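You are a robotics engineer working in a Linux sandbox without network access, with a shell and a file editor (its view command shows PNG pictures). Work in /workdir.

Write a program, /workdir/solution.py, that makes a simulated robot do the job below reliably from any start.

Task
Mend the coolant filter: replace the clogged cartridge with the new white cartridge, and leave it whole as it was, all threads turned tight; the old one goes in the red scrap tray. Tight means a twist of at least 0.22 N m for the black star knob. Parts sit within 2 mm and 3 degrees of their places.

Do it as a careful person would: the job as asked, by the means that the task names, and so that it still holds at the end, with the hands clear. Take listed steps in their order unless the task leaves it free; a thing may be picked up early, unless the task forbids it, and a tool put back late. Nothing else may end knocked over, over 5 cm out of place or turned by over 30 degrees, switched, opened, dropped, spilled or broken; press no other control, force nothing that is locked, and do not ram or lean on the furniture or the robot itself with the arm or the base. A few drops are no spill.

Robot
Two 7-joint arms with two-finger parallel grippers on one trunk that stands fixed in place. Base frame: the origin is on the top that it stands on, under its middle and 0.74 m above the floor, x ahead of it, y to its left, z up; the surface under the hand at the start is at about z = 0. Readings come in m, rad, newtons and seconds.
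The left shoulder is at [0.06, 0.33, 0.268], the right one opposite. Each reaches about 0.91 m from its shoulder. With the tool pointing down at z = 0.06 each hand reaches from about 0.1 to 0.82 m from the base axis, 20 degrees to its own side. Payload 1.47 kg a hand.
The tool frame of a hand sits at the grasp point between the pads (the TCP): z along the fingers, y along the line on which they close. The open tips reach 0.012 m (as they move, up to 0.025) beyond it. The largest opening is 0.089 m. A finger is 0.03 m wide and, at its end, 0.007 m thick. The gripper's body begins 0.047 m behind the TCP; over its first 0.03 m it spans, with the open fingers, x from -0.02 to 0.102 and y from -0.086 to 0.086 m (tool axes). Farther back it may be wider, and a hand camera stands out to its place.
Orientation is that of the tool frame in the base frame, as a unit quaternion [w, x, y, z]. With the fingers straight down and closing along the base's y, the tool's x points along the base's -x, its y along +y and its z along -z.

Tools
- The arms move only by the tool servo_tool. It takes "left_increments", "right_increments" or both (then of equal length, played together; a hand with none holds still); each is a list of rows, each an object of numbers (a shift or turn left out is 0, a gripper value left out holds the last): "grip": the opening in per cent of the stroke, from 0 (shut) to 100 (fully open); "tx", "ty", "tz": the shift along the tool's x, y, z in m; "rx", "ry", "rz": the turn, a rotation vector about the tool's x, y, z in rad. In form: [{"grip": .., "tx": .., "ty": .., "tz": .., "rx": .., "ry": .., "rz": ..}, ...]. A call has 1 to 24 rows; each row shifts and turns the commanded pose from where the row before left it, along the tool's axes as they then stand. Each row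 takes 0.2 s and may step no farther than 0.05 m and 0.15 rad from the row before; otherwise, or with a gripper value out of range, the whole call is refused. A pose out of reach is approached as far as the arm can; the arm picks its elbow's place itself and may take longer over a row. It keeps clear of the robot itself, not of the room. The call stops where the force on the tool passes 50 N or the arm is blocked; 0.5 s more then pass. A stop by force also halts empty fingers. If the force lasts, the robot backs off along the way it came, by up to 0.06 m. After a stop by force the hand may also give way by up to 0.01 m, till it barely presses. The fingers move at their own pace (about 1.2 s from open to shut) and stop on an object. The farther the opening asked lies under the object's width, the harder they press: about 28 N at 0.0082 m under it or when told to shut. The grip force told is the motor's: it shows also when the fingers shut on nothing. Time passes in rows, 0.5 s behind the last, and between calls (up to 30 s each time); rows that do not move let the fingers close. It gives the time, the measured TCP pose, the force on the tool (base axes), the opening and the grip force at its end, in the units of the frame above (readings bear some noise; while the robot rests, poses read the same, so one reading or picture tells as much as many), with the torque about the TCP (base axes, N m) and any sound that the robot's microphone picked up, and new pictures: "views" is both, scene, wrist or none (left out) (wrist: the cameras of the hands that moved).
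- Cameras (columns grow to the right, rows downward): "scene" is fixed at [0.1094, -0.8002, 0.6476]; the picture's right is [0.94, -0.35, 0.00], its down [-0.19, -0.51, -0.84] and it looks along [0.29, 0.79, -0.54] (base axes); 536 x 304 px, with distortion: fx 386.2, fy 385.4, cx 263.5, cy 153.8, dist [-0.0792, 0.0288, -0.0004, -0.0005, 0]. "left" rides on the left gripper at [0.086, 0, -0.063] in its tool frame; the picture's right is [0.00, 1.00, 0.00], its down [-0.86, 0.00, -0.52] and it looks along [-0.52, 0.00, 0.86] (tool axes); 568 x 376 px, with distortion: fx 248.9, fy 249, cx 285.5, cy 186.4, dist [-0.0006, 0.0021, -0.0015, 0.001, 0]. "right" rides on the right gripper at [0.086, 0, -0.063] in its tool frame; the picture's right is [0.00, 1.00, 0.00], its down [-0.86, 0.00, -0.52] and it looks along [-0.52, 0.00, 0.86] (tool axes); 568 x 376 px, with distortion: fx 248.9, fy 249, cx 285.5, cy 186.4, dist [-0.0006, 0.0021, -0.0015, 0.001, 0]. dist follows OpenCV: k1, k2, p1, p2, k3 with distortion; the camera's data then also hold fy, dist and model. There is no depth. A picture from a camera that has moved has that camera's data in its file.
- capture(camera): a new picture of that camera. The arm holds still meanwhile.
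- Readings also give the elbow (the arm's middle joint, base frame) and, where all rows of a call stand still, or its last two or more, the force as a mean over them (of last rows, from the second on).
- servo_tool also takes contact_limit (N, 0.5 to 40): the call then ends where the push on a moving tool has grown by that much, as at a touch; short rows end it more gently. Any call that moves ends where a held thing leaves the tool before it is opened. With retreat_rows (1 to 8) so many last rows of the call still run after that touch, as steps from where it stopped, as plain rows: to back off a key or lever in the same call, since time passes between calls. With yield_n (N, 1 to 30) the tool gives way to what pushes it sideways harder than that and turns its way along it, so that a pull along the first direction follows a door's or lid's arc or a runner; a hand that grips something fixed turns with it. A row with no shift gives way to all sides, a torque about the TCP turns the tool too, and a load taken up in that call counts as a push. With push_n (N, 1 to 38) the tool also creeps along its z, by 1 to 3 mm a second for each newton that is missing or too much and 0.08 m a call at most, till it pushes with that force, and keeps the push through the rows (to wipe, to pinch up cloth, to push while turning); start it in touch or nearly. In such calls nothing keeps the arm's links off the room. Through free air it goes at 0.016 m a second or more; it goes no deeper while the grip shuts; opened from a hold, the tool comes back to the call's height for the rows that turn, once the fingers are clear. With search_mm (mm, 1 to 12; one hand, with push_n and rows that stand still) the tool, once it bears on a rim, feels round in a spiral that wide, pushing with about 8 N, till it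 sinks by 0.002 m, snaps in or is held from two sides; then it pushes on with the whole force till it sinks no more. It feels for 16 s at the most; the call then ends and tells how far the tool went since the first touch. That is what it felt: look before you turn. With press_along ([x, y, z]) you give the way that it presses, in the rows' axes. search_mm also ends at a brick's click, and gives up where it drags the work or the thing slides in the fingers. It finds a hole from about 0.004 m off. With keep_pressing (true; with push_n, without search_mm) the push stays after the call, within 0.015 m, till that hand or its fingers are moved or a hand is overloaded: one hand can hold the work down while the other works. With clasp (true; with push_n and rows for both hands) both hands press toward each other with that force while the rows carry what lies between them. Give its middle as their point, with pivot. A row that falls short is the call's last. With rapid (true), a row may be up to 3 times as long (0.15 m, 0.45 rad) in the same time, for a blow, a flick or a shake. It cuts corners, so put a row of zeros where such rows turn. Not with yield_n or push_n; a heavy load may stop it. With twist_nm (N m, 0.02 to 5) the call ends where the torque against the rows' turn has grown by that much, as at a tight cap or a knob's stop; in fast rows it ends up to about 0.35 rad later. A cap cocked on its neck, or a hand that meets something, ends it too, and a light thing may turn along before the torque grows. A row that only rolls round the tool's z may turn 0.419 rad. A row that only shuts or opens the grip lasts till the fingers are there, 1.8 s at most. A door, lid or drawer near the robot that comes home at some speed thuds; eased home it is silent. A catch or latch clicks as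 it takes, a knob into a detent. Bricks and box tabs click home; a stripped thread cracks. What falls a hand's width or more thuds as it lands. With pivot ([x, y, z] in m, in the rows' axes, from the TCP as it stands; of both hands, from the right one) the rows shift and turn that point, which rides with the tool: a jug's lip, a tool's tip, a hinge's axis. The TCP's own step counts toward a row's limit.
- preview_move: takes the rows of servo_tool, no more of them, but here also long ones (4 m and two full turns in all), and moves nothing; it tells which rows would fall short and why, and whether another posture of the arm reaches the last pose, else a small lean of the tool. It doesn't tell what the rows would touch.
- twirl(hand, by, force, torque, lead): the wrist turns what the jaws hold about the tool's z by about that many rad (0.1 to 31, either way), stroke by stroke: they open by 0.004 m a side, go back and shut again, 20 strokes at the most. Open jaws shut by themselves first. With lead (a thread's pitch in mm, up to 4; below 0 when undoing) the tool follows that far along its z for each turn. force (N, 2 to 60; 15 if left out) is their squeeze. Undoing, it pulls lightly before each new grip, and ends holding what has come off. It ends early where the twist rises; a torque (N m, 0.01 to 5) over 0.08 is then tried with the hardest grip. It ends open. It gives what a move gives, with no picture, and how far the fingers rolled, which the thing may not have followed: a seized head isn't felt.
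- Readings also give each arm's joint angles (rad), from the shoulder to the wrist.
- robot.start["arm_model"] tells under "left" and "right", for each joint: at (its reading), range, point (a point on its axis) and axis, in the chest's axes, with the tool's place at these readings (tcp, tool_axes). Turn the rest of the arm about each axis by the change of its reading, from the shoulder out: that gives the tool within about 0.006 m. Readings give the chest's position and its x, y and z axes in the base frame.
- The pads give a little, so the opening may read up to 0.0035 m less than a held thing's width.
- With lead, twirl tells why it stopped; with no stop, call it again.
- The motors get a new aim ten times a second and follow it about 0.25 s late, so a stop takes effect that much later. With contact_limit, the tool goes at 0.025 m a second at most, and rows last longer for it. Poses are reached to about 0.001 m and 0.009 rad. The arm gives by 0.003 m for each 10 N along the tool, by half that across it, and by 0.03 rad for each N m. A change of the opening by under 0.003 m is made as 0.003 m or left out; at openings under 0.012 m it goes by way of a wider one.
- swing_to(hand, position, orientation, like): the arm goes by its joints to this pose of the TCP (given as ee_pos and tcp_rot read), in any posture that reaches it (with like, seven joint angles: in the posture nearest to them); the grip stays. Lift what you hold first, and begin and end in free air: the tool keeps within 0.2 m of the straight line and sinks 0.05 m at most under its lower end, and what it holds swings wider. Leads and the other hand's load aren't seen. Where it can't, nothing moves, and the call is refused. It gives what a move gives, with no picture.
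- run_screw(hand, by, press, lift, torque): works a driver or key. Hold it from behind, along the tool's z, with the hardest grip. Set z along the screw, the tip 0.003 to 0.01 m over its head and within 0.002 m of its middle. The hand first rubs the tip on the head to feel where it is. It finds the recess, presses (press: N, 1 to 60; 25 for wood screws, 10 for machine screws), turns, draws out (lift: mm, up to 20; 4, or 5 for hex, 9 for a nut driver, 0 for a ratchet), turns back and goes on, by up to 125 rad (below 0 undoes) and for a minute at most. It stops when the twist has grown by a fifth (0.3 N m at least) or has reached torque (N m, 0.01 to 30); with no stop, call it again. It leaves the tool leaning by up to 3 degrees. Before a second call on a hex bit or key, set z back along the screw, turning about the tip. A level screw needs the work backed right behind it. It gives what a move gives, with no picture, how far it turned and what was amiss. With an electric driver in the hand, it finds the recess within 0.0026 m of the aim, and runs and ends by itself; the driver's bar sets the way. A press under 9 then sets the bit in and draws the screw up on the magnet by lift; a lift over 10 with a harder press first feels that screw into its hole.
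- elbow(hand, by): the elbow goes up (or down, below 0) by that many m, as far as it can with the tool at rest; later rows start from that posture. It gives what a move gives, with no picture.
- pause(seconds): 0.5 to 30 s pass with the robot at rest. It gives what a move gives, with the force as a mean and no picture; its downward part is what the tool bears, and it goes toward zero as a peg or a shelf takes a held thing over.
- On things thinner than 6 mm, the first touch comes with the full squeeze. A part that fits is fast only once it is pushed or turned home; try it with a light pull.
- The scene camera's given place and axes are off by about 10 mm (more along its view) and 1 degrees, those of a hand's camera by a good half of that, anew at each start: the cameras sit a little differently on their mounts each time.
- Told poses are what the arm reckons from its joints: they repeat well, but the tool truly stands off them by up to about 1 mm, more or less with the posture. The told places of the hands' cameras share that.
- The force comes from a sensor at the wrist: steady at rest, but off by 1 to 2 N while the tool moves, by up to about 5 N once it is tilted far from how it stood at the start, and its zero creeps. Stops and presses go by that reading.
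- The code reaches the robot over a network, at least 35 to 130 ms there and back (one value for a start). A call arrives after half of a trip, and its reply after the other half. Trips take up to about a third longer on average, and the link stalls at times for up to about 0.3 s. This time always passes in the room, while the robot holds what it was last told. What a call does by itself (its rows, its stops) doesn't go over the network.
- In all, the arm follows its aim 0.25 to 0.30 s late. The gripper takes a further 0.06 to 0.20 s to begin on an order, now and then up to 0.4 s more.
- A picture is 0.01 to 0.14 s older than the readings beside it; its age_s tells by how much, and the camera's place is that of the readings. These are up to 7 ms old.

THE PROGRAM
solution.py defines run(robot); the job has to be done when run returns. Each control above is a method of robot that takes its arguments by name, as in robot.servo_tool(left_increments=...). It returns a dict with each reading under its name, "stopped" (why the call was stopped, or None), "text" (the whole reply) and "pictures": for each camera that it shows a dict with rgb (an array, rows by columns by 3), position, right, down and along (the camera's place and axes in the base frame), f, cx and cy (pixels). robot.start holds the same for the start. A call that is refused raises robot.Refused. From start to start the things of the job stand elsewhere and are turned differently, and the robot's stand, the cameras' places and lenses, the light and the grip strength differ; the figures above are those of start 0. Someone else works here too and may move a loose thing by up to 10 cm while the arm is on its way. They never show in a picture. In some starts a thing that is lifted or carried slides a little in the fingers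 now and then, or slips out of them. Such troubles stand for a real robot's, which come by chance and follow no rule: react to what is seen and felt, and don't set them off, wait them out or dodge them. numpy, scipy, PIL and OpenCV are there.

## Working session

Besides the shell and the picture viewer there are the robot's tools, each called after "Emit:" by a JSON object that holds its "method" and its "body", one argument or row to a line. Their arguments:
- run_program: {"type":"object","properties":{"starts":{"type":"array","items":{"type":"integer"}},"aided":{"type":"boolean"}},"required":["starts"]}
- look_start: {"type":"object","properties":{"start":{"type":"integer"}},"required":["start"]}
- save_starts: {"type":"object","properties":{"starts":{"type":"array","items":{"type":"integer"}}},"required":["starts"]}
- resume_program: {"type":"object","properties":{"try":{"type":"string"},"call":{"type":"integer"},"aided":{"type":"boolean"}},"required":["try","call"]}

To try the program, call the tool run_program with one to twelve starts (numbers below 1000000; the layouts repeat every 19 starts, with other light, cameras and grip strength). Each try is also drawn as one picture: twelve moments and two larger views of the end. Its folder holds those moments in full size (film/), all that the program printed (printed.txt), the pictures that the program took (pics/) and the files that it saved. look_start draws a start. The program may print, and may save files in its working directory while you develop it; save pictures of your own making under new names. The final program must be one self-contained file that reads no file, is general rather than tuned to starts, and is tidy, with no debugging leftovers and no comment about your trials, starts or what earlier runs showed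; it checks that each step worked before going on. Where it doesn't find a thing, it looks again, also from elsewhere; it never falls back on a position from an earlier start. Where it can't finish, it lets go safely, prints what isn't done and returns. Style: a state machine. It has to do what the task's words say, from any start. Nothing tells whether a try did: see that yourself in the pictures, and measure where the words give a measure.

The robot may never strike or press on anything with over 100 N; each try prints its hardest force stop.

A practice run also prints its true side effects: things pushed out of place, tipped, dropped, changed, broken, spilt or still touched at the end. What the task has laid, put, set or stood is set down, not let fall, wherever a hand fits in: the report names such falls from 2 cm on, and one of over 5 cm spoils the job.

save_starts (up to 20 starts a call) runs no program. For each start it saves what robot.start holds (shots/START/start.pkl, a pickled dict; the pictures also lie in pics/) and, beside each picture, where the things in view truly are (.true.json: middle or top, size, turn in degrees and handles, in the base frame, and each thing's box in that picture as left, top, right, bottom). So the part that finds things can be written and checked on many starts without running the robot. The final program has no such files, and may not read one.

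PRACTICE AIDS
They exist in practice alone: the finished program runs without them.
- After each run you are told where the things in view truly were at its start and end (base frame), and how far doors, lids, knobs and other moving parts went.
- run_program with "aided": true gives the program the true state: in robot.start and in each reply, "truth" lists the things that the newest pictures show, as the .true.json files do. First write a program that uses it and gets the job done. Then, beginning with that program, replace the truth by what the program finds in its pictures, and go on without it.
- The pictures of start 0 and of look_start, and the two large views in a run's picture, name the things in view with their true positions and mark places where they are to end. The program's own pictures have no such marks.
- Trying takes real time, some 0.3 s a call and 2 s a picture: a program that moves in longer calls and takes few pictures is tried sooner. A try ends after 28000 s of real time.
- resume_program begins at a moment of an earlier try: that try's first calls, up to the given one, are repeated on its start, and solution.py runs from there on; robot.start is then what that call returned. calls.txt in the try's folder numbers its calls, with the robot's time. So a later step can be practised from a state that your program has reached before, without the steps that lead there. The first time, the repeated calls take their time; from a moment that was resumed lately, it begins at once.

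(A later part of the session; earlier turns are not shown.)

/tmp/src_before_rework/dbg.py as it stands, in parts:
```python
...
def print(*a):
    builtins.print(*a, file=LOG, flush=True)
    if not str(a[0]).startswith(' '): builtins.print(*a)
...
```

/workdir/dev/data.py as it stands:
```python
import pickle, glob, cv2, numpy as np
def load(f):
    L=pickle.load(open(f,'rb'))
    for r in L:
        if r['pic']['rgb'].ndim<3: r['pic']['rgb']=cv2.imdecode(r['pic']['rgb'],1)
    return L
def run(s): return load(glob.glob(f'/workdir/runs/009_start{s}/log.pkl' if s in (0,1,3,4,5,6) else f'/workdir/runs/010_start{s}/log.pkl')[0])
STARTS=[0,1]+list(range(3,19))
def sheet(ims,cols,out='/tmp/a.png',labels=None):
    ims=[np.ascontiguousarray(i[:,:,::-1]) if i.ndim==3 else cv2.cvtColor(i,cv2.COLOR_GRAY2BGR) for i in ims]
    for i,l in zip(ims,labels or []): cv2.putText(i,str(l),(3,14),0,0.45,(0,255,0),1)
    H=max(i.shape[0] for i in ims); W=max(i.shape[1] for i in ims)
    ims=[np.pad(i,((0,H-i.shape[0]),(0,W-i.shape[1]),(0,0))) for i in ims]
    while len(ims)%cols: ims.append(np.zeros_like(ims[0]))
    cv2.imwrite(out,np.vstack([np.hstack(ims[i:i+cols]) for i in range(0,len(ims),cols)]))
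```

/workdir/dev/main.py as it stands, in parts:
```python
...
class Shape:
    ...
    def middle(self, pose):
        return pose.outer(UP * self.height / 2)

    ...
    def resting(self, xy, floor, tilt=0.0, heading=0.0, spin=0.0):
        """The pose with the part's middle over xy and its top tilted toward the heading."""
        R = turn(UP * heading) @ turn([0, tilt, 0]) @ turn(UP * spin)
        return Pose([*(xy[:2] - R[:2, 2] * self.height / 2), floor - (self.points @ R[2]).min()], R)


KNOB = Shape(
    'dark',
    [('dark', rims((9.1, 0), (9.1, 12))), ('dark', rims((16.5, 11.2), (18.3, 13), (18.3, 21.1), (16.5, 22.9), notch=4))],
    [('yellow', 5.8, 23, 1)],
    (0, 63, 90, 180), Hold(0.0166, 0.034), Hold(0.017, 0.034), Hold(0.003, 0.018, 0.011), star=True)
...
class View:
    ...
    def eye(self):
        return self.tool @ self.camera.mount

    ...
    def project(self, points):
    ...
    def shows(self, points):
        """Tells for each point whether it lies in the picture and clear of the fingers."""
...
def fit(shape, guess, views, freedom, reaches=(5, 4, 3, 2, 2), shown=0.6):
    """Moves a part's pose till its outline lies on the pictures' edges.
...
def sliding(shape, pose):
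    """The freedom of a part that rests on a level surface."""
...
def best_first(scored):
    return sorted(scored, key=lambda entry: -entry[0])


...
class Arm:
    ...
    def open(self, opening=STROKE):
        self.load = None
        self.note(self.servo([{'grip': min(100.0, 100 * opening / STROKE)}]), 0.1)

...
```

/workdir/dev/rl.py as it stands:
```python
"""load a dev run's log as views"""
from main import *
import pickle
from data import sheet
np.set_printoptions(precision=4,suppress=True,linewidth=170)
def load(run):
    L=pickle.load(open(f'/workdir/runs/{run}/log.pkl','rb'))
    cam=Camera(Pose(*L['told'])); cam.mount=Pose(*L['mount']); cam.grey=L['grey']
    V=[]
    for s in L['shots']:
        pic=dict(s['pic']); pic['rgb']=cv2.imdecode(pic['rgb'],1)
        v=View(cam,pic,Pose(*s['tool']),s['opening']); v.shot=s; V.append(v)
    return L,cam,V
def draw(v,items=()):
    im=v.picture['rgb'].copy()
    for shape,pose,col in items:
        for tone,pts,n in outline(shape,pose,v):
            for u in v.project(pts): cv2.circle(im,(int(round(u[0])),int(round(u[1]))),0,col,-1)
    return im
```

Emit:
{"method": "run_program", "body": {
  "starts": [100,101,102,103,104,105,106,107,108,109,110,111]
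}}

```text
start 100: the program ran to its end; ended at 716 s after 235 calls; force stops 0; side effects: none; picture: runs/021_start100/film.png
truly, at the start (base frame, m): white cartridge middle [0.282, -0.161, 0.032], turned -173.0 degrees; blue filter housing middle [0.21, -0.15, 0.087], turned -90.0 degrees; black star knob middle [0.21, -0.15, 0.143], turned -90.0 degrees; scrap top [0.173, 0.123, 0.004], turned -124.0 degrees; leaflet middle [0.482, -0.186, 0.133], turned -71.0 degrees; red scrap tray middle [0.173, 0.123, 0.018], turned -124.0 degrees
truly, at the end (base frame, m): white cartridge middle [0.211, -0.15, 0.074], turned 25.0 degrees; blue filter housing middle [0.21, -0.149, 0.087], turned -87.0 degrees; black star knob middle [0.21, -0.15, 0.142], turned -129.0 degrees; clogged cartridge middle [0.175, 0.12, 0.036], turned -54.0 degrees; scrap top [0.173, 0.123, 0.004], turned -124.0 degrees; leaflet middle [0.482, -0.186, 0.133], turned -71.0 degrees
Done: the new cartridge is in, the knob is tight and the clogged cartridge is in the tray.

start 101: the program ran to its end; ended at 689 s after 218 calls; force stops 0; side effects: none; picture: runs/021_start101/film.png
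truly, at the start (base frame, m): white cartridge middle [0.327, -0.203, 0.032], turned 91.0 degrees; blue filter housing middle [0.26, -0.05, 0.087], turned -90.0 degrees; black star knob middle [0.26, -0.05, 0.143], turned -90.0 degrees; scrap top [0.216, 0.19, 0.004], turned -53.0 degrees; leaflet middle [0.56, 0.078, 0.133], turned -109.0 degrees; red scrap tray middle [0.216, 0.19, 0.018], turned -53.0 degrees
truly, at the end (base frame, m): white cartridge middle [0.26, -0.05, 0.074], turned 109.0 degrees; blue filter housing middle [0.26, -0.05, 0.087], turned -90.0 degrees; black star knob middle [0.26, -0.05, 0.142], turned -107.0 degrees; clogged cartridge middle [0.216, 0.19, 0.036], turned -72.0 degrees; scrap top [0.216, 0.19, 0.004], turned -53.0 degrees; leaflet middle [0.56, 0.078, 0.133], turned -109.0 degrees; red scrap tray middle [0.216, 0.19, 0.018], turned -53.0 degrees
Done: the new cartridge is in, the knob is tight and the clogged cartridge is in the tray.

start 102: the program ran to its end; ended at 728 s after 232 calls; force stops 0; side effects: none; picture: runs/021_start102/film.png
truly, at the start (base frame, m): white cartridge middle [0.24, -0.295, 0.032], turned 111.0 degrees; blue filter housing middle [0.26, -0.15, 0.087], turned -90.0 degrees; black star knob middle [0.26, -0.15, 0.143], turned -90.0 degrees; scrap top [0.148, 0.119, 0.004], turned -96.0 degrees; leaflet middle [0.535, -0.171, 0.133], turned -110.0 degrees; red scrap tray middle [0.148, 0.119, 0.018], turned -96.0 degrees; ear defenders middle [0.67, -0.65, 0.041], turned -80.0 degrees
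truly, at the end (base frame, m): blue filter housing middle [0.261, -0.149, 0.087], turned -90.0 degrees; black star knob middle [0.26, -0.15, 0.142], turned -140.0 degrees; clogged cartridge middle [0.151, 0.115, 0.036], turned -58.0 degrees; leaflet middle [0.535, -0.171, 0.133], turned -110.0 degrees
Done: the new cartridge is in, the knob is tight and the clogged cartridge is in the tray.

start 103: the program ran to its end; ended at 693 s after 231 calls; force stops 0; side effects: none; picture: runs/021_start103/film.png
truly, at the start (base frame, m): white cartridge middle [0.2, -0.198, 0.032], turned 24.0 degrees; blue filter housing middle [0.26, -0.05, 0.087], turned -90.0 degrees; black star knob middle [0.26, -0.05, 0.143], turned -90.0 degrees; scrap top [0.204, 0.172, 0.004], turned -125.0 degrees; leaflet middle [0.53, -0.187, 0.133], turned -107.0 degrees; red scrap tray middle [0.204, 0.172, 0.018], turned -125.0 degrees
truly, at the end (base frame, m): blue filter housing middle [0.26, -0.05, 0.087], turned -90.0 degrees; black star knob middle [0.26, -0.05, 0.142], turned -148.0 degrees; clogged cartridge middle [0.206, 0.171, 0.036], turned -73.0 degrees; scrap top [0.204, 0.172, 0.004], turned -125.0 degrees; leaflet middle [0.53, -0.187, 0.133], turned -107.0 degrees; red scrap tray middle [0.204, 0.172, 0.018], turned -125.0 degrees
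Done: the new cartridge is in, the knob is tight and the clogged cartridge is in the tray.

start 104: the program ran to its end; ended at 700 s after 225 calls; force stops 0; side effects: none; picture: runs/021_start104/film.png
truly, at the start (base frame, m): white cartridge middle [0.297, -0.039, 0.032], turned -101.0 degrees; blue filter housing middle [0.21, -0.1, 0.087], turned -90.0 degrees; black star knob middle [0.21, -0.1, 0.143], turned -90.0 degrees; scrap top [0.183, 0.194, 0.004], turned -80.0 degrees; leaflet middle [0.531, 0.004, 0.133], turned -74.0 degrees; red scrap tray middle [0.183, 0.194, 0.018], turned -80.0 degrees
truly, at the end (base frame, m): white cartridge middle [0.21, -0.1, 0.074], turned 7.0 degrees; blue filter housing middle [0.21, -0.099, 0.087], turned -90.0 degrees; black star knob middle [0.21, -0.1, 0.142], turned -132.0 degrees; clogged cartridge middle [0.181, 0.195, 0.036], turned -65.0 degrees; scrap top [0.183, 0.194, 0.004], turned -80.0 degrees; leaflet middle [0.531, 0.004, 0.133], turned -74.0 degrees
Done: the new cartridge is in, the knob is tight and the clogged cartridge is in the tray.

start 105: the program ran to its end; ended at 730 s after 240 calls; force stops 0; side effects: none; picture: runs/021_start105/film.png
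truly, at the start (base frame, m): white cartridge middle [0.118, -0.021, 0.032], turned 145.0 degrees; blue filter housing middle [0.16, -0.15, 0.087], turned -90.0 degrees; black star knob middle [0.16, -0.15, 0.143], turned -90.0 degrees; scrap top [0.216, 0.123, 0.004], turned -99.0 degrees; leaflet middle [0.444, -0.067, 0.133], turned -81.0 degrees
truly, at the end (base frame, m): blue filter housing middle [0.16, -0.15, 0.087], turned -90.0 degrees; black star knob middle [0.16, -0.15, 0.142], turned -117.0 degrees; clogged cartridge middle [0.215, 0.12, 0.036], turned -90.0 degrees; scrap top [0.216, 0.123, 0.004], turned -99.0 degrees; leaflet middle [0.444, -0.067, 0.133], turned -81.0 degrees
Done: the new cartridge is in, the knob is tight and the clogged cartridge is in the tray.

start 106: the program ran to its end; ended at 746 s after 253 calls; force stops 0; side effects: none; picture: runs/021_start106/film.png
truly, at the start (base frame, m): white cartridge middle [-0.002, -0.11, 0.032], turned -120.0 degrees; blue filter housing middle [0.21, -0.1, 0.087], turned -90.0 degrees; black star knob middle [0.21, -0.1, 0.143], turned -90.0 degrees; scrap top [0.19, 0.131, 0.004], turned -67.0 degrees; leaflet middle [0.467, 0.021, 0.133], turned -104.0 degrees
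truly, at the end (base frame, m): blue filter housing middle [0.21, -0.1, 0.087], turned -90.0 degrees; black star knob middle [0.21, -0.1, 0.142], turned -123.0 degrees; clogged cartridge middle [0.19, 0.131, 0.036], turned -90.0 degrees; scrap top [0.19, 0.131, 0.004], turned -67.0 degrees; leaflet middle [0.467, 0.021, 0.133], turned -104.0 degrees; red scrap tray middle [0.19, 0.131, 0.018], turned -67.0 degrees
retainer: the arm fell short
Done: the new cartridge is in, the knob is tight and the clogged cartridge is in the tray.

start 107: the program ran to its end; ended at 679 s after 223 calls; force stops 0; side effects: none; picture: runs/021_start107/film.png
truly, at the start (base frame, m): white cartridge middle [0.339, -0.105, 0.032], turned -2.0 degrees; blue filter housing middle [0.26, 0.0, 0.087], turned -90.0 degrees; black star knob middle [0.26, 0.0, 0.143], turned -90.0 degrees; scrap top [0.323, 0.259, 0.004], turned -57.0 degrees; leaflet middle [0.56, -0.019, 0.133], turned -85.0 degrees; red scrap tray middle [0.323, 0.259, 0.018], turned -57.0 degrees
truly, at the end (base frame, m): white cartridge middle [0.26, 0.0, 0.074], turned 16.0 degrees; blue filter housing middle [0.26, 0.001, 0.087], turned -90.0 degrees; black star knob middle [0.26, 0.0, 0.142], turned -125.0 degrees; clogged cartridge middle [0.32, 0.256, 0.036], turned -90.0 degrees; scrap top [0.323, 0.259, 0.004], turned -57.0 degrees; leaflet middle [0.56, -0.019, 0.133], turned -85.0 degrees
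Done: the new cartridge is in, the knob is tight and the clogged cartridge is in the tray.

start 108: the program ran to its end; ended at 706 s after 230 calls; force stops 0; side effects: none; picture: runs/021_start108/film.png
truly, at the start (base frame, m): white cartridge middle [0.166, -0.195, 0.032], turned 137.0 degrees; blue filter housing middle [0.26, -0.15, 0.087], turned -90.0 degrees; black star knob middle [0.26, -0.15, 0.143], turned -90.0 degrees; scrap top [0.207, 0.036, 0.004], turned -76.0 degrees; leaflet middle [0.543, -0.103, 0.133], turned -95.0 degrees; red scrap tray middle [0.207, 0.036, 0.018], turned -76.0 degrees
truly, at the end (base frame, m): white cartridge middle [0.26, -0.15, 0.074], turned 137.0 degrees; blue filter housing middle [0.26, -0.15, 0.087], turned -90.0 degrees; black star knob middle [0.26, -0.15, 0.142], turned -130.0 degrees; clogged cartridge middle [0.21, 0.035, 0.036], turned -72.0 degrees; scrap top [0.207, 0.036, 0.004], turned -76.0 degrees; leaflet middle [0.543, -0.103, 0.133], turned -95.0 degrees; red scrap tray middle [0.207, 0.036, 0.018], turned -76.0 degrees
Done: the new cartridge is in, the knob is tight and the clogged cartridge is in the tray.

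start 109: the program ran to its end; ended at 708 s after 233 calls; force stops 0; side effects: none; picture: runs/021_start109/film.png
truly, at the start (base frame, m): white cartridge middle [0.264, -0.374, 0.032], turned -152.0 degrees; blue filter housing middle [0.26, -0.05, 0.087], turned -90.0 degrees; black star knob middle [0.26, -0.05, 0.143], turned -90.0 degrees; scrap top [0.224, 0.235, 0.004], turned -108.0 degrees; leaflet middle [0.514, 0.006, 0.133], turned -77.0 degrees; red scrap tray middle [0.224, 0.235, 0.018], turned -108.0 degrees
truly, at the end (base frame, m): white cartridge middle [0.26, -0.05, 0.074], turned -98.0 degrees; blue filter housing middle [0.26, -0.049, 0.087], turned 36.0 degrees; black star knob middle [0.26, -0.05, 0.142], turned -107.0 degrees; clogged cartridge middle [0.225, 0.235, 0.036], turned -72.0 degrees; scrap top [0.224, 0.235, 0.004], turned -108.0 degrees; leaflet middle [0.514, 0.006, 0.133], turned -77.0 degrees
Done: the new cartridge is in, the knob is tight and the clogged cartridge is in the tray.

start 110: the program ran to its end; ended at 735 s after 254 calls; force stops 0; side effects: none; picture: runs/021_start110/film.png
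truly, at the start (base frame, m): white cartridge middle [0.369, -0.164, 0.032], turned -96.0 degrees; blue filter housing middle [0.26, -0.1, 0.087], turned -90.0 degrees; black star knob middle [0.26, -0.1, 0.143], turned -90.0 degrees; scrap top [0.363, 0.135, 0.004], turned -98.0 degrees; leaflet middle [0.586, -0.195, 0.133], turned -99.0 degrees; red scrap tray middle [0.363, 0.135, 0.018], turned -98.0 degrees
truly, at the end (base frame, m): white cartridge middle [0.26, -0.1, 0.074], turned 65.0 degrees; blue filter housing middle [0.261, -0.1, 0.087], turned -90.0 degrees; black star knob middle [0.26, -0.1, 0.142], turned -146.0 degrees; clogged cartridge middle [0.365, 0.135, 0.036], turned -73.0 degrees; scrap top [0.363, 0.135, 0.004], turned -98.0 degrees; leaflet middle [0.586, -0.195, 0.133], turned -99.0 degrees
Done: the new cartridge is in, the knob is tight and the clogged cartridge is in the tray.

start 111: the program ran to its end; ended at 692 s after 223 calls; force stops 0; side effects: none; picture: runs/021_start111/film.png
truly, at the start (base frame, m): white cartridge middle [0.366, 0.0, 0.032], turned -83.0 degrees; blue filter housing middle [0.26, -0.05, 0.087], turned -90.0 degrees; black star knob middle [0.26, -0.05, 0.143], turned -90.0 degrees; scrap top [0.273, 0.248, 0.004], turned -52.0 degrees; leaflet middle [0.628, -0.147, 0.133], turned -109.0 degrees; red scrap tray middle [0.273, 0.248, 0.018], turned -52.0 degrees
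truly, at the end (base frame, m): white cartridge middle [0.26, -0.05, 0.074], turned -84.0 degrees; blue filter housing middle [0.259, -0.05, 0.087], turned -93.0 degrees; black star knob middle [0.26, -0.05, 0.142], turned -146.0 degrees; clogged cartridge middle [0.27, 0.25, 0.036], turned -77.0 degrees; scrap top [0.273, 0.248, 0.004], turned -52.0 degrees
Done: the new cartridge is in, the knob is tight and the clogged cartridge is in the tray.
```

View /workdir/runs/021_start106/film.png

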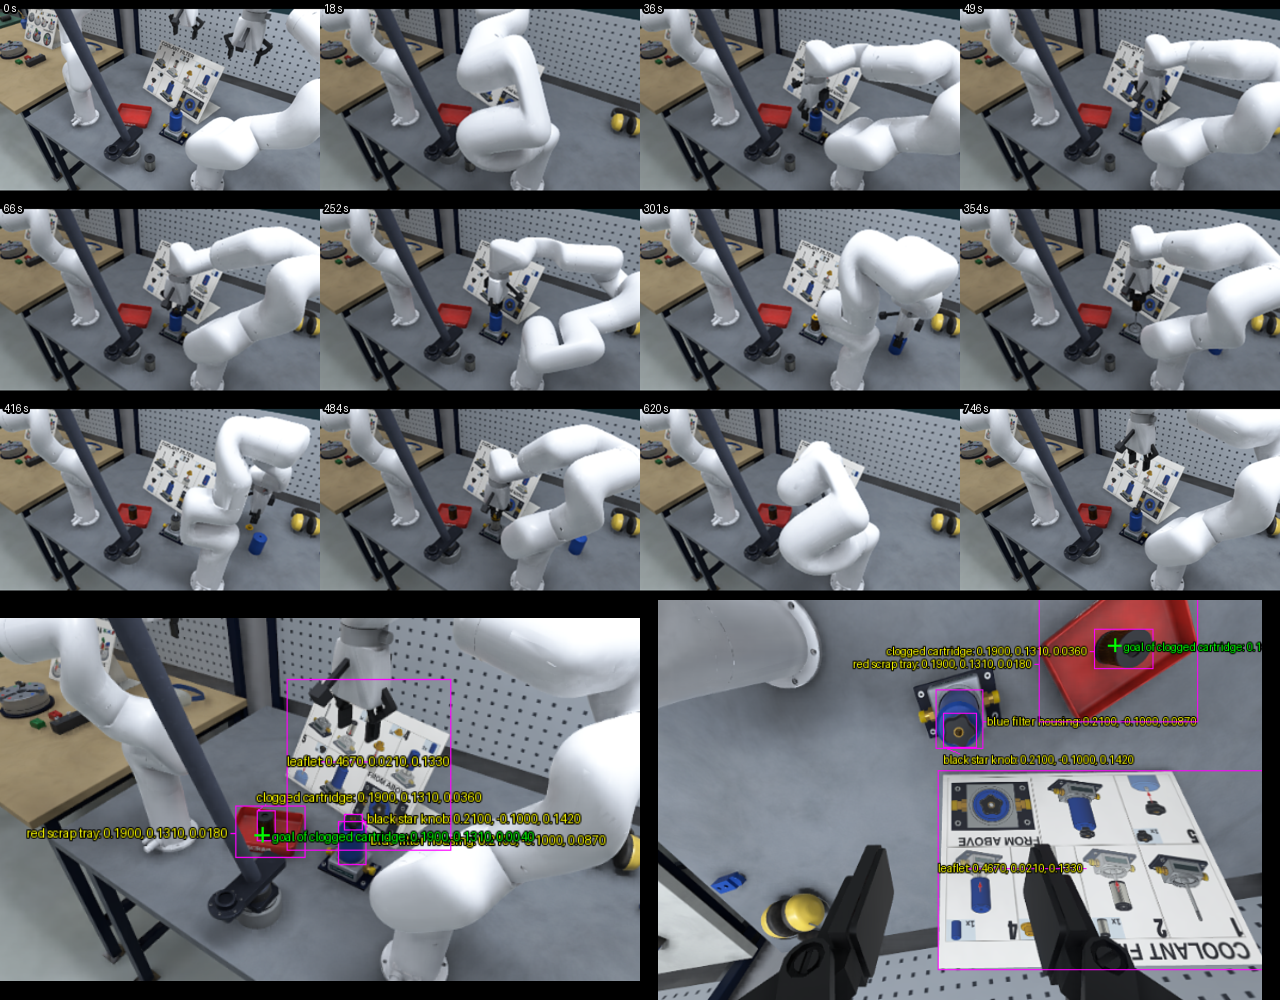

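```bash
cd /workdir/runs; for r in 020_start*; do echo "== $r"; grep -E "DROP|^[a-zA-Z]|ranked" $r/full.txt | cut -c1-150 | tail -n +2 | head -16; done
```

```text
== 020_start30
  DROP star knob set_down [ 0.277 -0.238  0.21  -0.103 -0.002]
star knob: it slipped out of the fingers
    ranked [('1.61', [0.304, -0.113, 0.016], 88), ('1.32', [0.225, -0.146, 0.016], 92), ('1.29', [0.185, -0.149, 0.013], 64)]
star knob: it is not where it was expected
    ranked [('1.71', [0.304, -0.108, 0.011], 180), ('1.18', [0.223, -0.147, 0.016], 91), ('1.16', [0.223, -0.147, 0.016], 90)]
star knob: it is not where it was expected
    ranked [('1.29', [0.223, -0.146, 0.016], 91), ('1.27', [0.225, -0.049, 0.016], 91), ('1.25', [0.225, -0.051, 0.016], 90)]
star knob: stopped in row 9 (right hand): the force on the tool passed its limit at 50 N (the readings are from after the stop); the commanded pose is
star knob: the arm fell short
star knob: stopped in row 10 (right hand): the force on the tool passed its limit at 50 N (the readings are from after the stop); the commanded pose i
star knob: it is not where it was expected
    ranked [('1.36', [0.197, -0.15, 0.016], 88), ('1.05', [-0.123, 0.041, 0.013], 62), ('0.96', [-0.122, 0.042, 0.013], 63)]
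star knob: it is not where it was expected
    ranked [('1.30', [0.194, -0.149, 0.016], 91), ('1.25', [0.226, -0.144, 0.016], 90), ('1.24', [0.226, -0.144, 0.016], 90)]
star knob: it is not where it was expected
    ranked [('1.17', [0.226, -0.144, 0.016], 90), ('1.05', [0.238, -0.152, 0.016], 90), ('0.99', [0.236, -0.151, 0.016], 90)]
== 020_start38
  DROP clogged cartridge discard [ 0.311  0.125  0.144  0.    -0.   ]
clogged cartridge: it slipped out of the fingers
    ranked [('1.60', [0.31, 0.125, 0.036], 0), ('1.08', [0.336, 0.113, 0.025], 91), ('1.05', [0.336, 0.12, 0.025], 91)]
Done: the new cartridge is in, the knob is tight and the clogged cartridge is in the tray.
== 020_start39
  DROP star knob lift [0.211 0.001 0.189 0.718 0.002]
star knob: it slipped out of the fingers
  DROP star knob set_down [ 0.253 -0.05   0.21   0.294 -0.001]
star knob: it slipped out of the fingers
    ranked [('1.77', [0.357, -0.265, 0.011], 180), ('1.35', [0.227, -0.048, 0.016], 88), ('1.31', [0.227, -0.048, 0.016], 88)]
  DROP star knob set_down [ 0.301 -0.168  0.141 -1.562  0.766]
star knob: it slipped out of the fingers
    ranked [('1.71', [0.192, -0.148, 0.017], 85), ('1.40', [0.184, -0.049, 0.013], 64), ('1.40', [0.184, -0.05, 0.013], 64)]
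star knob: it is not where it was expected
    ranked [('1.59', [0.189, -0.147, 0.011], 180), ('1.23', [0.235, -0.048, 0.013], 63), ('1.23', [0.235, -0.048, 0.013], 63)]
star knob: it is not where it was expected
    ranked [('1.32', [0.235, -0.048, 0.013], 63), ('1.21', [0.193, -0.046, 0.016], 91), ('1.14', [0.184, -0.052, 0.016], 91)]
star knob: stopped in row 6 (right hand): the force on the tool passed its limit at 50 N (the readings are from after the stop); the commanded pose is
star knob: the arm fell short
star knob: the arm fell short
star knob: stopped in row 10 (right hand): the force on the tool passed its limit at 50 N (the readings are from after the stop); the commanded pose i
== 020_start40
star knob: it is not where it was expected
    ranked [('1.77', [0.313, -0.149, 0.011], 0), ('1.28', [0.271, -0.103, 0.013], 63), ('1.26', [0.27, -0.103, 0.013], 63)]
  DROP star knob insert [ 0.314 -0.149  0.156 -4.729 -0.   ]
star knob: it slipped out of the fingers
    ranked [('1.89', [0.39, -0.149, 0.011], 180), ('1.22', [0.235, -0.099, 0.016], 89), ('1.19', [0.245, -0.095, 0.016], 89)]
Done: the new cartridge is in, the knob is tight and the clogged cartridge is in the tray.
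== 020_start41
Done: the new cartridge is in, the knob is tight and the clogged cartridge is in the tray.
== 020_start43
  DROP housing set_down [ 0.313 -0.407  0.256 -1.436 -0.   ]
housing: it slipped out of the fingers
    ranked [('1.94', [0.285, -0.464, 0.024], 91), ('1.85', [0.286, -0.462, 0.025], 93), ('1.85', [0.286, -0.462, 0.027], 91)]
housing: it slipped out of the fingers
    ranked [('1.92', [0.227, -0.312, 0.027], 90), ('1.91', [0.228, -0.311, 0.026], 89), ('1.82', [0.228, -0.311, 0.027], 90)]
  DROP new cartridge lift [ 0.282 -0.186  0.086 -3.77  -0.   ]
new cartridge: it slipped out of the fingers
    ranked [('1.46', [0.281, -0.187, 0.032], 0), ('0.79', [0.259, -0.179, 0.021], 90), ('0.62', [0.421, -0.35, 0.021], 89)]
  DROP new cartridge insert [ 0.237 -0.213  0.239 -2.935  0.001]
new cartridge: it slipped out of the fingers
    ranked [('1.25', [0.244, -0.209, 0.021], 92), ('1.23', [0.244, -0.209, 0.021], 88), ('1.17', [0.244, -0.209, 0.021], 91)]
new cartridge: it is not where it was expected
    ranked [('1.15', [0.243, -0.208, 0.021], 91), ('1.15', [0.243, -0.208, 0.021], 89), ('1.12', [0.244, -0.209, 0.021], 90)]
    ranked [('1.75', [0.302, -0.222, 0.021], 91), ('1.75', [0.302, -0.222, 0.021], 89), ('1.75', [0.302, -0.222, 0.021], 89)]
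retainer: it slipped out of the fingers
    ranked [('1.89', [0.443, 0.141, 0.011], 180), ('1.00', [0.244, 0.162, 0.019], 120), ('0.98', [0.251, 0.157, 0.019], 121)]
== 020_start44
Done: the new cartridge is in, the knob is tight and the clogged cartridge is in the tray.
== 020_start45
  DROP housing set_down [ 0.305 -0.369  0.256 -1.301 -0.   ]
housing: it slipped out of the fingers
    ranked [('1.88', [0.318, -0.329, 0.025], 93), ('1.79', [0.318, -0.33, 0.025], 90), ('1.77', [0.318, -0.329, 0.025], 90)]
  DROP retainer insert [ 0.429 -0.453  0.35  -1.403 -0.002]
retainer: it slipped out of the fingers
    ranked [('0.68', [0.254, -0.192, 0.015], 121), ('0.34', [0.294, -0.485, 0.015], 121), ('0.33', [0.59, -0.65, 0.015], 121)]
    ranked [('0.98', [0.262, -0.199, 0.015], 121), ('0.97', [0.206, 0.192, 0.014], 121), ('0.96', [0.202, 0.195, 0.014], 121)]
    ranked [('1.07', [0.255, -0.192, 0.015], 121), ('0.97', [0.206, 0.192, 0.014], 121), ('0.96', [0.202, 0.195, 0.014], 121)]
    ranked [('1.08', [0.187, 0.043, 0.019], 122), ('1.07', [0.255, -0.192, 0.015], 121), ('1.05', [0.263, -0.192, 0.015], 121)]
retainer: it is not where it was expected
    ranked [('1.04', [0.265, -0.11, 0.015], 121), ('0.89', [0.191, 0.044, 0.018], 122), ('0.87', [0.191, 0.047, 0.019], 121)]
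    ranked [('1.04', [0.265, -0.11, 0.015], 121), ('0.98', [0.202, 0.195, 0.015], 121), ('0.97', [0.206, 0.192, 0.015], 121)]
    ranked [('1.04', [0.265, -0.11, 0.015], 121), ('1.01', [0.258, -0.193, 0.015], 121), ('0.99', [0.262, -0.199, 0.015], 121)]
    ranked [('1.09', [0.262, -0.106, 0.014], 121), ('1.04', [0.187, 0.043, 0.019], 122), ('1.02', [0.188, 0.043, 0.019], 121)]
retainer: it is not where it was expected
    ranked [('0.89', [0.084, 0.06, 0.015], 121), ('0.84', [0.263, -0.106, 0.015], 121), ('0.83', [0.261, -0.096, 0.015], 121)]
== 020_start47
  DROP housing set_down [ 0.232 -0.114  0.256 -0.114  0.   ]
housing: it slipped out of the fingers
    ranked [('1.91', [0.307, -0.091, 0.027], 90), ('1.82', [0.306, -0.091, 0.027], 90), ('1.79', [0.306, -0.089, 0.026], 95)]
housing: it is not where it was set down
    ranked [('1.84', [0.414, -0.325, 0.044], 0), ('0.18', [0.404, -0.326, 0.028], 91), ('0.17', [0.398, -0.31, 0.028], 90)]
housing: it slipped out of the fingers
    ranked [('1.85', [0.422, -0.335, 0.044], 0), ('0.17', [0.414, -0.336, 0.028], 91), ('0.17', [0.413, -0.326, 0.028], 91)]
star knob: it is not where it was expected
    ranked [('1.66', [0.553, -0.353, 0.013], 63), ('1.26', [0.225, -0.147, 0.016], 91), ('1.25', [0.225, -0.146, 0.016], 91)]
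star knob: there is no clear way to the place
star knob: there is no clear way to the place
star knob: there is no clear way to the place
star knob: there is no clear way to the place
star knob: there is no clear way to the place
star knob: there is no clear way to the place
star knob: there is no clear way to the place
== 020_start53
  DROP retainer set_down [ 0.343 -0.343  0.214 -1.152 -0.   ]
retainer: it slipped out of the fingers
    ranked [('0.60', [0.485, -0.286, 0.011], 180), ('0.34', [0.358, -0.289, 0.014], 121), ('0.31', [0.361, -0.281, 0.015], 121)]
    ranked [('1.03', [0.407, 0.06, 0.019], 121), ('0.93', [0.264, -0.151, 0.015], 121), ('0.85', [0.304, 0.078, 0.019], 121)]
    ranked [('1.11', [0.255, -0.142, 0.015], 121), ('1.03', [0.407, 0.06, 0.019], 121), ('1.03', [0.408, 0.064, 0.019], 121)]
    ranked [('1.11', [0.255, -0.142, 0.015], 121), ('1.11', [0.306, 0.07, 0.019], 121), ('1.11', [0.306, 0.07, 0.018], 122)]
retainer: stopped in row 12 (right hand): the force on the tool passed its limit at 55 N (the readings are from after the stop); the commanded pose is
retainer: stopped in row 7 (right hand): the force on the tool passed its limit at 55 N (the readings are from after the stop); the commanded pose is 
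retainer: stopped in row 7 (right hand): the force on the tool passed its limit at 76 N (the readings are from after the stop); the commanded pose is 
retainer: stopped in row 7 (right hand): the force on the tool passed its limit at 56 N (the readings are from after the stop); the commanded pose is 
retainer: stopped in row 7 (right hand): the force on the tool passed its limit at 55 N (the readings are from after the stop); the commanded pose is 
retainer: stopped in row 7 (right hand): the force on the tool passed its limit at 55 N (the readings are from after the stop); the commanded pose is 
retainer: stopped in row 7 (right hand): the force on the tool passed its limit at 56 N (the readings are from after the stop); the commanded pose is 
retainer: stopped in row 7 (right hand): the force on the tool passed its limit at 57 N (the readings are from after the stop); the commanded pose is 
retainer: stopped in row 7 (right hand): the force on the tool passed its limit at 66 N (the readings are from after the stop); the commanded pose is 
retainer: stopped in row 7 (right hand): the force on the tool passed its limit at 76 N (the readings are from after the stop); the commanded pose is 
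== 020_start54
  DROP clogged cartridge discard [ 0.283  0.143  0.244 -0.105  0.   ]
clogged cartridge: it slipped out of the fingers
    ranked [('1.42', [0.252, 0.232, 0.025], 90), ('1.42', [0.252, 0.232, 0.025], 90), ('1.34', [0.251, 0.232, 0.025], 91)]
clogged cartridge: it is not where it was expected
    ranked [('1.38', [0.251, 0.232, 0.025], 90), ('1.38', [0.251, 0.232, 0.025], 90), ('1.32', [0.251, 0.232, 0.025], 91)]
clogged cartridge: the fingers met something on the way down
clogged cartridge: the fingers met something on the way down
clogged cartridge: the fingers met something on the way down
clogged cartridge: the fingers met something on the way down
clogged cartridge: the fingers met something on the way down
clogged cartridge: the fingers met something on the way down
clogged cartridge: the fingers met something on the way down
clogged cartridge: the fingers met something on the way down
clogged cartridge: the fingers met something on the way down
Not done: clogged cartridge into the tray, new cartridge onto the filter, retainer onto the filter, housing onto the filter, star knob onto the filter
== 020_start55
  DROP new cartridge insert [ 0.23  -0.087  0.24  -0.157  0.001]
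new cartridge: it slipped out of the fingers
    ranked [('1.73', [0.228, -0.091, 0.032], 0), ('0.83', [0.233, -0.069, 0.021], 90), ('0.82', [0.233, -0.069, 0.021], 90)]
Done: the new cartridge is in, the knob is tight and the clogged cartridge is in the tray.
```

```bash
cd /workdir/dev; cat > u1.py <<'E'
import pickle,glob,collections
C=collections.defaultdict(set)
for f in sorted(glob.glob('/workdir/runs/*/log.pkl')):
    try: L=pickle.load(open(f,'rb'))
    except Exception as e: continue
    if not isinstance(L,dict) or 'shots' not in L: continue
    for s in L['shots']:
        if s.get('state') not in ('search','locate','grasp'): continue
        for t in s.get('truth',[]):
            if t['name'] in ('black star knob','blue filter housing','yellow retainer','clogged cartridge','white cartridge') and abs(t.get('tilt',0))>5:
                C[t['name'],round(t['tilt']),t['centre'][2]].add(f.split('/')[-2])
for k in sorted(C): print(k,sorted(C[k]))
print(t)
E
python u1.py; nproc
```

```text
('black star knob', 51, 0.014) ['020_start30', '020_start39', '020_start43', '020_start47']
('black star knob', 90, 0.017) ['019_start25', '019_start28', '020_start39', '020_start40']
('black star knob', 180, 0.012) ['019_start25', '019_start28', '020_start39', '020_start40']
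('blue filter housing', 90, 0.028) ['020_start43', '020_start45', '020_start47']
('clogged cartridge', 90, 0.025) ['020_start54']
('white cartridge', 90, 0.021) ['019_start22', '020_start43']
('white cartridge', 180, 0.032) ['020_start43']
('white cartridge', 180, 0.074) ['019_start22', '020_start43']
('yellow retainer', 122, 0.014) ['019_start28', '020_start43']
('yellow retainer', 180, 0.011) ['020_start43', '020_start45']
{'name': 'red scrap tray', 'centre': [0.235, 0.165, 0.018], 'size': [0.17, 0.13, 0.035], 'yaw': -91.0, 'tilt': 0, 'foot_top_z': [0.0, 0.035]}
2
```

```bash
cd /workdir/runs; for r in 019_start*; do echo "== $r"; grep -B2 -A3 -E "slipped" $r/full.txt | cut -c1-130 | grep -E "slipped|ranked|^ (lift|set_down|insert|discard)" ; done
```

```text
== 019_start21
== 019_start22
 set_down    housing           t   292 cpu  0.1 [ 0.322 -0.24   0.12  -0.938  0.003] w 0.0164 j [0.7, -0.6, -0.4, 2.9, -0.3, 0.8, 
housing: it slipped out of the fingers
    ranked [('1.85', [0.325, -0.24, 0.044], 0), ('0.18', [0.318, -0.247, 0.028], 91), ('0.17', [0.316, -0.23, 0.028], 90)]
 lift        new cartridge     t   425 cpu  0.0 [ 0.156 -0.207  0.116 -0.314  0.257] w 0.0412 j [0.7, -1.0, -0.1, 3.1, 0.1, 1.2, -
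 set_down    new cartridge     t   427 cpu  0.2 [ 0.245 -0.247  0.176 -0.802  0.256] w 0.0032 j [0.5, -0.9, -0.3, 2.9, 0.0, 1.3, -
new cartridge: it slipped out of the fingers
    ranked [('1.83', [0.149, -0.193, 0.021], 90), ('1.82', [0.15, -0.193, 0.021], 91), ('1.81', [0.15, -0.193, 0.021], 91)]
== 019_start23
== 019_start25
 lift        star knob         t   469 cpu  0.0 [ 0.339 -0.361  0.081 -1.293 -0.001] w 0.0349 j [0.1, -0.4, -0.3, 2.9, -0.2, 0.6, 
 insert      star knob         t   473 cpu  0.1 [ 0.314 -0.123  0.204 -0.323 -0.001] w 0.0204 j [0.6, -0.5, 0.1, 2.5, 0.0, 1.1, -2
star knob: it slipped out of the fingers
    ranked [('1.50', [0.285, -0.192, 0.011], 0), ('1.45', [0.276, -0.099, 0.016], 90), ('1.37', [0.278, -0.099, 0.016], 90)]
== 019_start26
== 019_start27
== 019_start28
 lift        star knob         t   250 cpu  0.0 [ 0.21  -0.101  0.189  1.629 -0.014] w 0.0348 j [2.1, -1.1, -0.9, 2.7, -0.8, 1.4, 
 set_down    star knob         t   256 cpu  0.1 [ 0.351 -0.19   0.209 -0.478  0.   ] w 0.0 j [1.5, -0.8, -0.9, 2.5, -0.7, 1.3, -1.
star knob: it slipped out of the fingers
    ranked [('1.86', [0.367, 0.015, 0.011], 180), ('1.24', [0.221, -0.15, 0.013], 63), ('1.24', [0.22, -0.146, 0.016], 90)]
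 lift        new cartridge     t   454 cpu  0.0 [ 0.296 -0.04   0.116 -1.883 -0.001] w 0.0411 j [0.6, -0.1, 0.3, 2.5, 0.1, 0.7, -0
 insert      new cartridge     t   455 cpu  0.1 [ 0.296 -0.04   0.123 -1.882 -0.001] w 0.0 j [0.6, -0.2, 0.3, 2.5, 0.1, 0.8, -0.4]
new cartridge: it slipped out of the fingers
    ranked [('1.78', [0.303, -0.044, 0.032], 0), ('0.78', [0.278, -0.06, 0.021], 89), ('0.70', [0.278, -0.054, 0.021], 90)]
 lift        retainer          t   605 cpu  0.0 [ 0.42  -0.522  0.086 -1.573 -0.   ] w 0.0216 j [0.2, 0.0, -0.7, 2.5, 0.0, 0.7, -2
 insert      retainer          t   610 cpu  0.1 [ 0.428 -0.352  0.211 -1.114 -0.01 ] w 0.0 j [0.4, -0.4, -0.4, 2.4, -0.2, 1.0, -1.
retainer: it slipped out of the fingers
    ranked [('1.96', [0.434, -0.397, 0.011], 0), ('0.49', [0.542, -0.585, 0.015], 121), ('0.49', [0.541, -0.585, 0.015], 121)]
 lift        retainer          t   649 cpu  0.0 [ 0.433 -0.395  0.086 -2.199 -0.001] w 0.0216 j [0.3, -0.1, -0.4, 2.6, -0.0, 0.6, 
 insert      retainer          t   655 cpu  0.1 [ 0.226 -0.107  0.21  -0.114 -0.008] w 0.0 j [1.0, -0.7, -0.1, 2.7, -0.1, 1.1, -2.
retainer: it slipped out of the fingers
    ranked [('1.95', [0.451, -0.122, 0.014], 122), ('0.81', [0.143, 0.124, 0.019], 121), ('0.80', [0.208, -0.159, 0.014], 120)]
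 lift        retainer          t   696 cpu  0.0 [ 0.416 -0.137  0.079 -2.641  0.801] w 0.0356 j [0.4, 0.2, 0.1, 3.0, 0.0, -0.8, -0
 set_down    retainer          t   706 cpu  0.6 [ 0.405 -0.52   0.259 -3.142  1.126] w 0.0 j [-0.5, -0.7, -0.2, 2.9, 1.6, 0.5, -2.
retainer: it slipped out of the fingers
    ranked [('1.94', [0.297, -0.562, 0.011], 0), ('0.71', [0.542, -0.58, 0.015], 121), ('0.69', [0.539, -0.577, 0.015], 121)]
== 019_start30
== 019_start31
 lift        new cartridge     t   357 cpu  0.0 [ 0.338 -0.104  0.116 -0.315 -0.006] w 0.0208 j [0.5, -0.2, 0.1, 2.6, 0.0, 0.7, -2
new cartridge: it slipped out of the fingers
    ranked [('1.63', [0.34, -0.104, 0.032], 0), ('0.41', [0.483, -0.186, 0.032], 0), ('0.38', [0.488, -0.193, 0.032], 0)]
== 019_start32
== 019_start33
== 019_start37
```

```bash
cd /workdir/dev; cat > u2.py <<'E'
from rl import *
import time
ims=[]
for run in ['020_start30','020_start39','020_start43','020_start47','019_start25','019_start28','020_start40']:
    L,cam,V=load(run); n=0
    for i,v in enumerate(V):
        t=[t for t in v.shot['truth'] if t['name']=='black star knob' and 20<t['tilt']<120]
        if not t or v.shot['state'] not in('locate','search'): continue
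        t=t[0]; c=np.array(t['centre'])
        if not v.shows(c[None])[0] or np.linalg.norm(v.eye.p-c)>.22: continue
        n+=1
        if n>2: break
        out=[]
        for tilt,spin in ((51,0),(51,18),(51,36),(63,36),(90,0),(90,18),(90,36)):
            r=best_first(fit(KNOB,g,[v],sliding(KNOB,g),(8,5,3,2,2)) for h in range(0,360,20) for g in [KNOB.resting(c,0,math.radians(tilt),math.radians(h),math.radians(spin))])[0]
            sp=math.degrees(math.atan2(r[1].R[2,1],-r[1].R[2,0]))%72
            out.append((r[0],r[1],'%d/%d: %.2f t%.0f s%.0f z%.1f'%(tilt,spin,r[0],math.degrees(r[1].tilt),sp,1e3*KNOB.middle(r[1])[2])))
        print(run,i,t['tilt'],' | '.join(o[2] for o in out))
        b=best_first(out)[0]; u=v.project(c).round().astype(int)
        im=np.pad(draw(v,[(KNOB,b[1],(255,0,0))]),((50,50),(50,50),(0,0)))[u[1]:u[1]+100,u[0]:u[0]+100]
        ims.append(cv2.resize(im,None,fx=2.5,fy=2.5,interpolation=cv2.INTER_NEAREST))
while len(ims)%5: ims.append(0*ims[0])
cv2.imwrite('/tmp/a.png',np.vstack([np.hstack(ims[i:i+5]) for i in range(0,len(ims),5)])[...,::-1])
E
python u2.py
```

```text
020_start30 16 51 51/0: 0.74 t49 s2 z15.4 | 51/18: 0.74 t49 s72 z15.6 | 51/36: 0.59 t52 s62 z14.5 | 63/36: 0.41 t62 s25 z14.1 | 90/0: 0.46 t89 s71 z17.9 | 90/18: 0.43 t90 s3 z17.5 | 90/36: 0.44 t91 s35 z15.4
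020_start30 20 51 51/0: 0.65 t50 s2 z14.6 | 51/18: 0.63 t50 s70 z14.5 | 51/36: 0.58 t53 s64 z13.8 | 63/36: 0.45 t63 s54 z13.5 | 90/0: 0.47 t90 s11 z18.0 | 90/18: 0.39 t90 s13 z17.6 | 90/36: 0.39 t91 s44 z15.7
020_start39 20 90 51/0: 0.59 t51 s66 z13.8 | 51/18: 0.60 t50 s70 z14.4 | 51/36: 0.58 t51 s22 z14.3 | 63/36: 0.55 t61 s58 z14.1 | 90/0: 0.84 t90 s0 z18.5 | 90/18: 0.85 t90 s0 z18.2 | 90/36: 0.55 t92 s28 z15.7
020_start39 25 51 51/0: 0.76 t50 s39 z14.6 | 51/18: 0.79 t49 s35 z15.2 | 51/36: 0.77 t49 s33 z15.1 | 63/36: 0.55 t61 s31 z13.6 | 90/0: 0.40 t88 s23 z18.3 | 90/18: 0.44 t89 s33 z17.5 | 90/36: 0.43 t91 s38 z16.0
020_start47 24 51 51/0: 0.67 t52 s51 z14.0 | 51/18: 0.70 t51 s37 z14.2 | 51/36: 0.71 t50 s37 z14.3 | 63/36: 0.60 t63 s57 z13.2 | 90/0: 0.48 t89 s16 z18.5 | 90/18: 0.48 t91 s29 z17.7 | 90/36: 0.56 t90 s56 z15.7
020_start47 29 51 51/0: 0.77 t50 s43 z14.0 | 51/18: 0.74 t51 s37 z14.2 | 51/36: 0.75 t51 s38 z14.3 | 63/36: 0.56 t62 s64 z13.7 | 90/0: 0.51 t85 s19 z18.8 | 90/18: 0.53 t89 s27 z17.8 | 90/36: 0.67 t91 s31 z15.8
019_start25 43 90 51/0: 0.55 t51 s62 z13.9 | 51/18: 0.58 t52 s15 z14.0 | 51/36: 0.46 t50 s41 z14.3 | 63/36: 0.49 t62 s19 z13.6 | 90/0: 0.84 t90 s72 z18.5 | 90/18: 0.84 t89 s72 z18.2 | 90/36: 0.56 t93 s44 z15.8
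019_start28 19 90 51/0: 0.57 t51 s0 z13.9 | 51/18: 0.55 t51 s1 z14.0 | 51/36: 0.54 t52 s55 z14.2 | 63/36: 0.49 t63 s55 z13.8 | 90/0: 0.87 t89 s0 z17.9 | 90/18: 0.87 t89 s1 z17.5 | 90/36: 0.56 t90 s15 z15.6
020_start40 47 90 51/0: 0.50 t51 s71 z14.3 | 51/18: 0.45 t49 s27 z14.3 | 51/36: 0.52 t52 s40 z13.7 | 63/36: 0.55 t62 s47 z13.3 | 90/0: 0.78 t91 s42 z17.6 | 90/18: 0.87 t89 s34 z18.1 | 90/36: 0.85 t89 s36 z16.6
```

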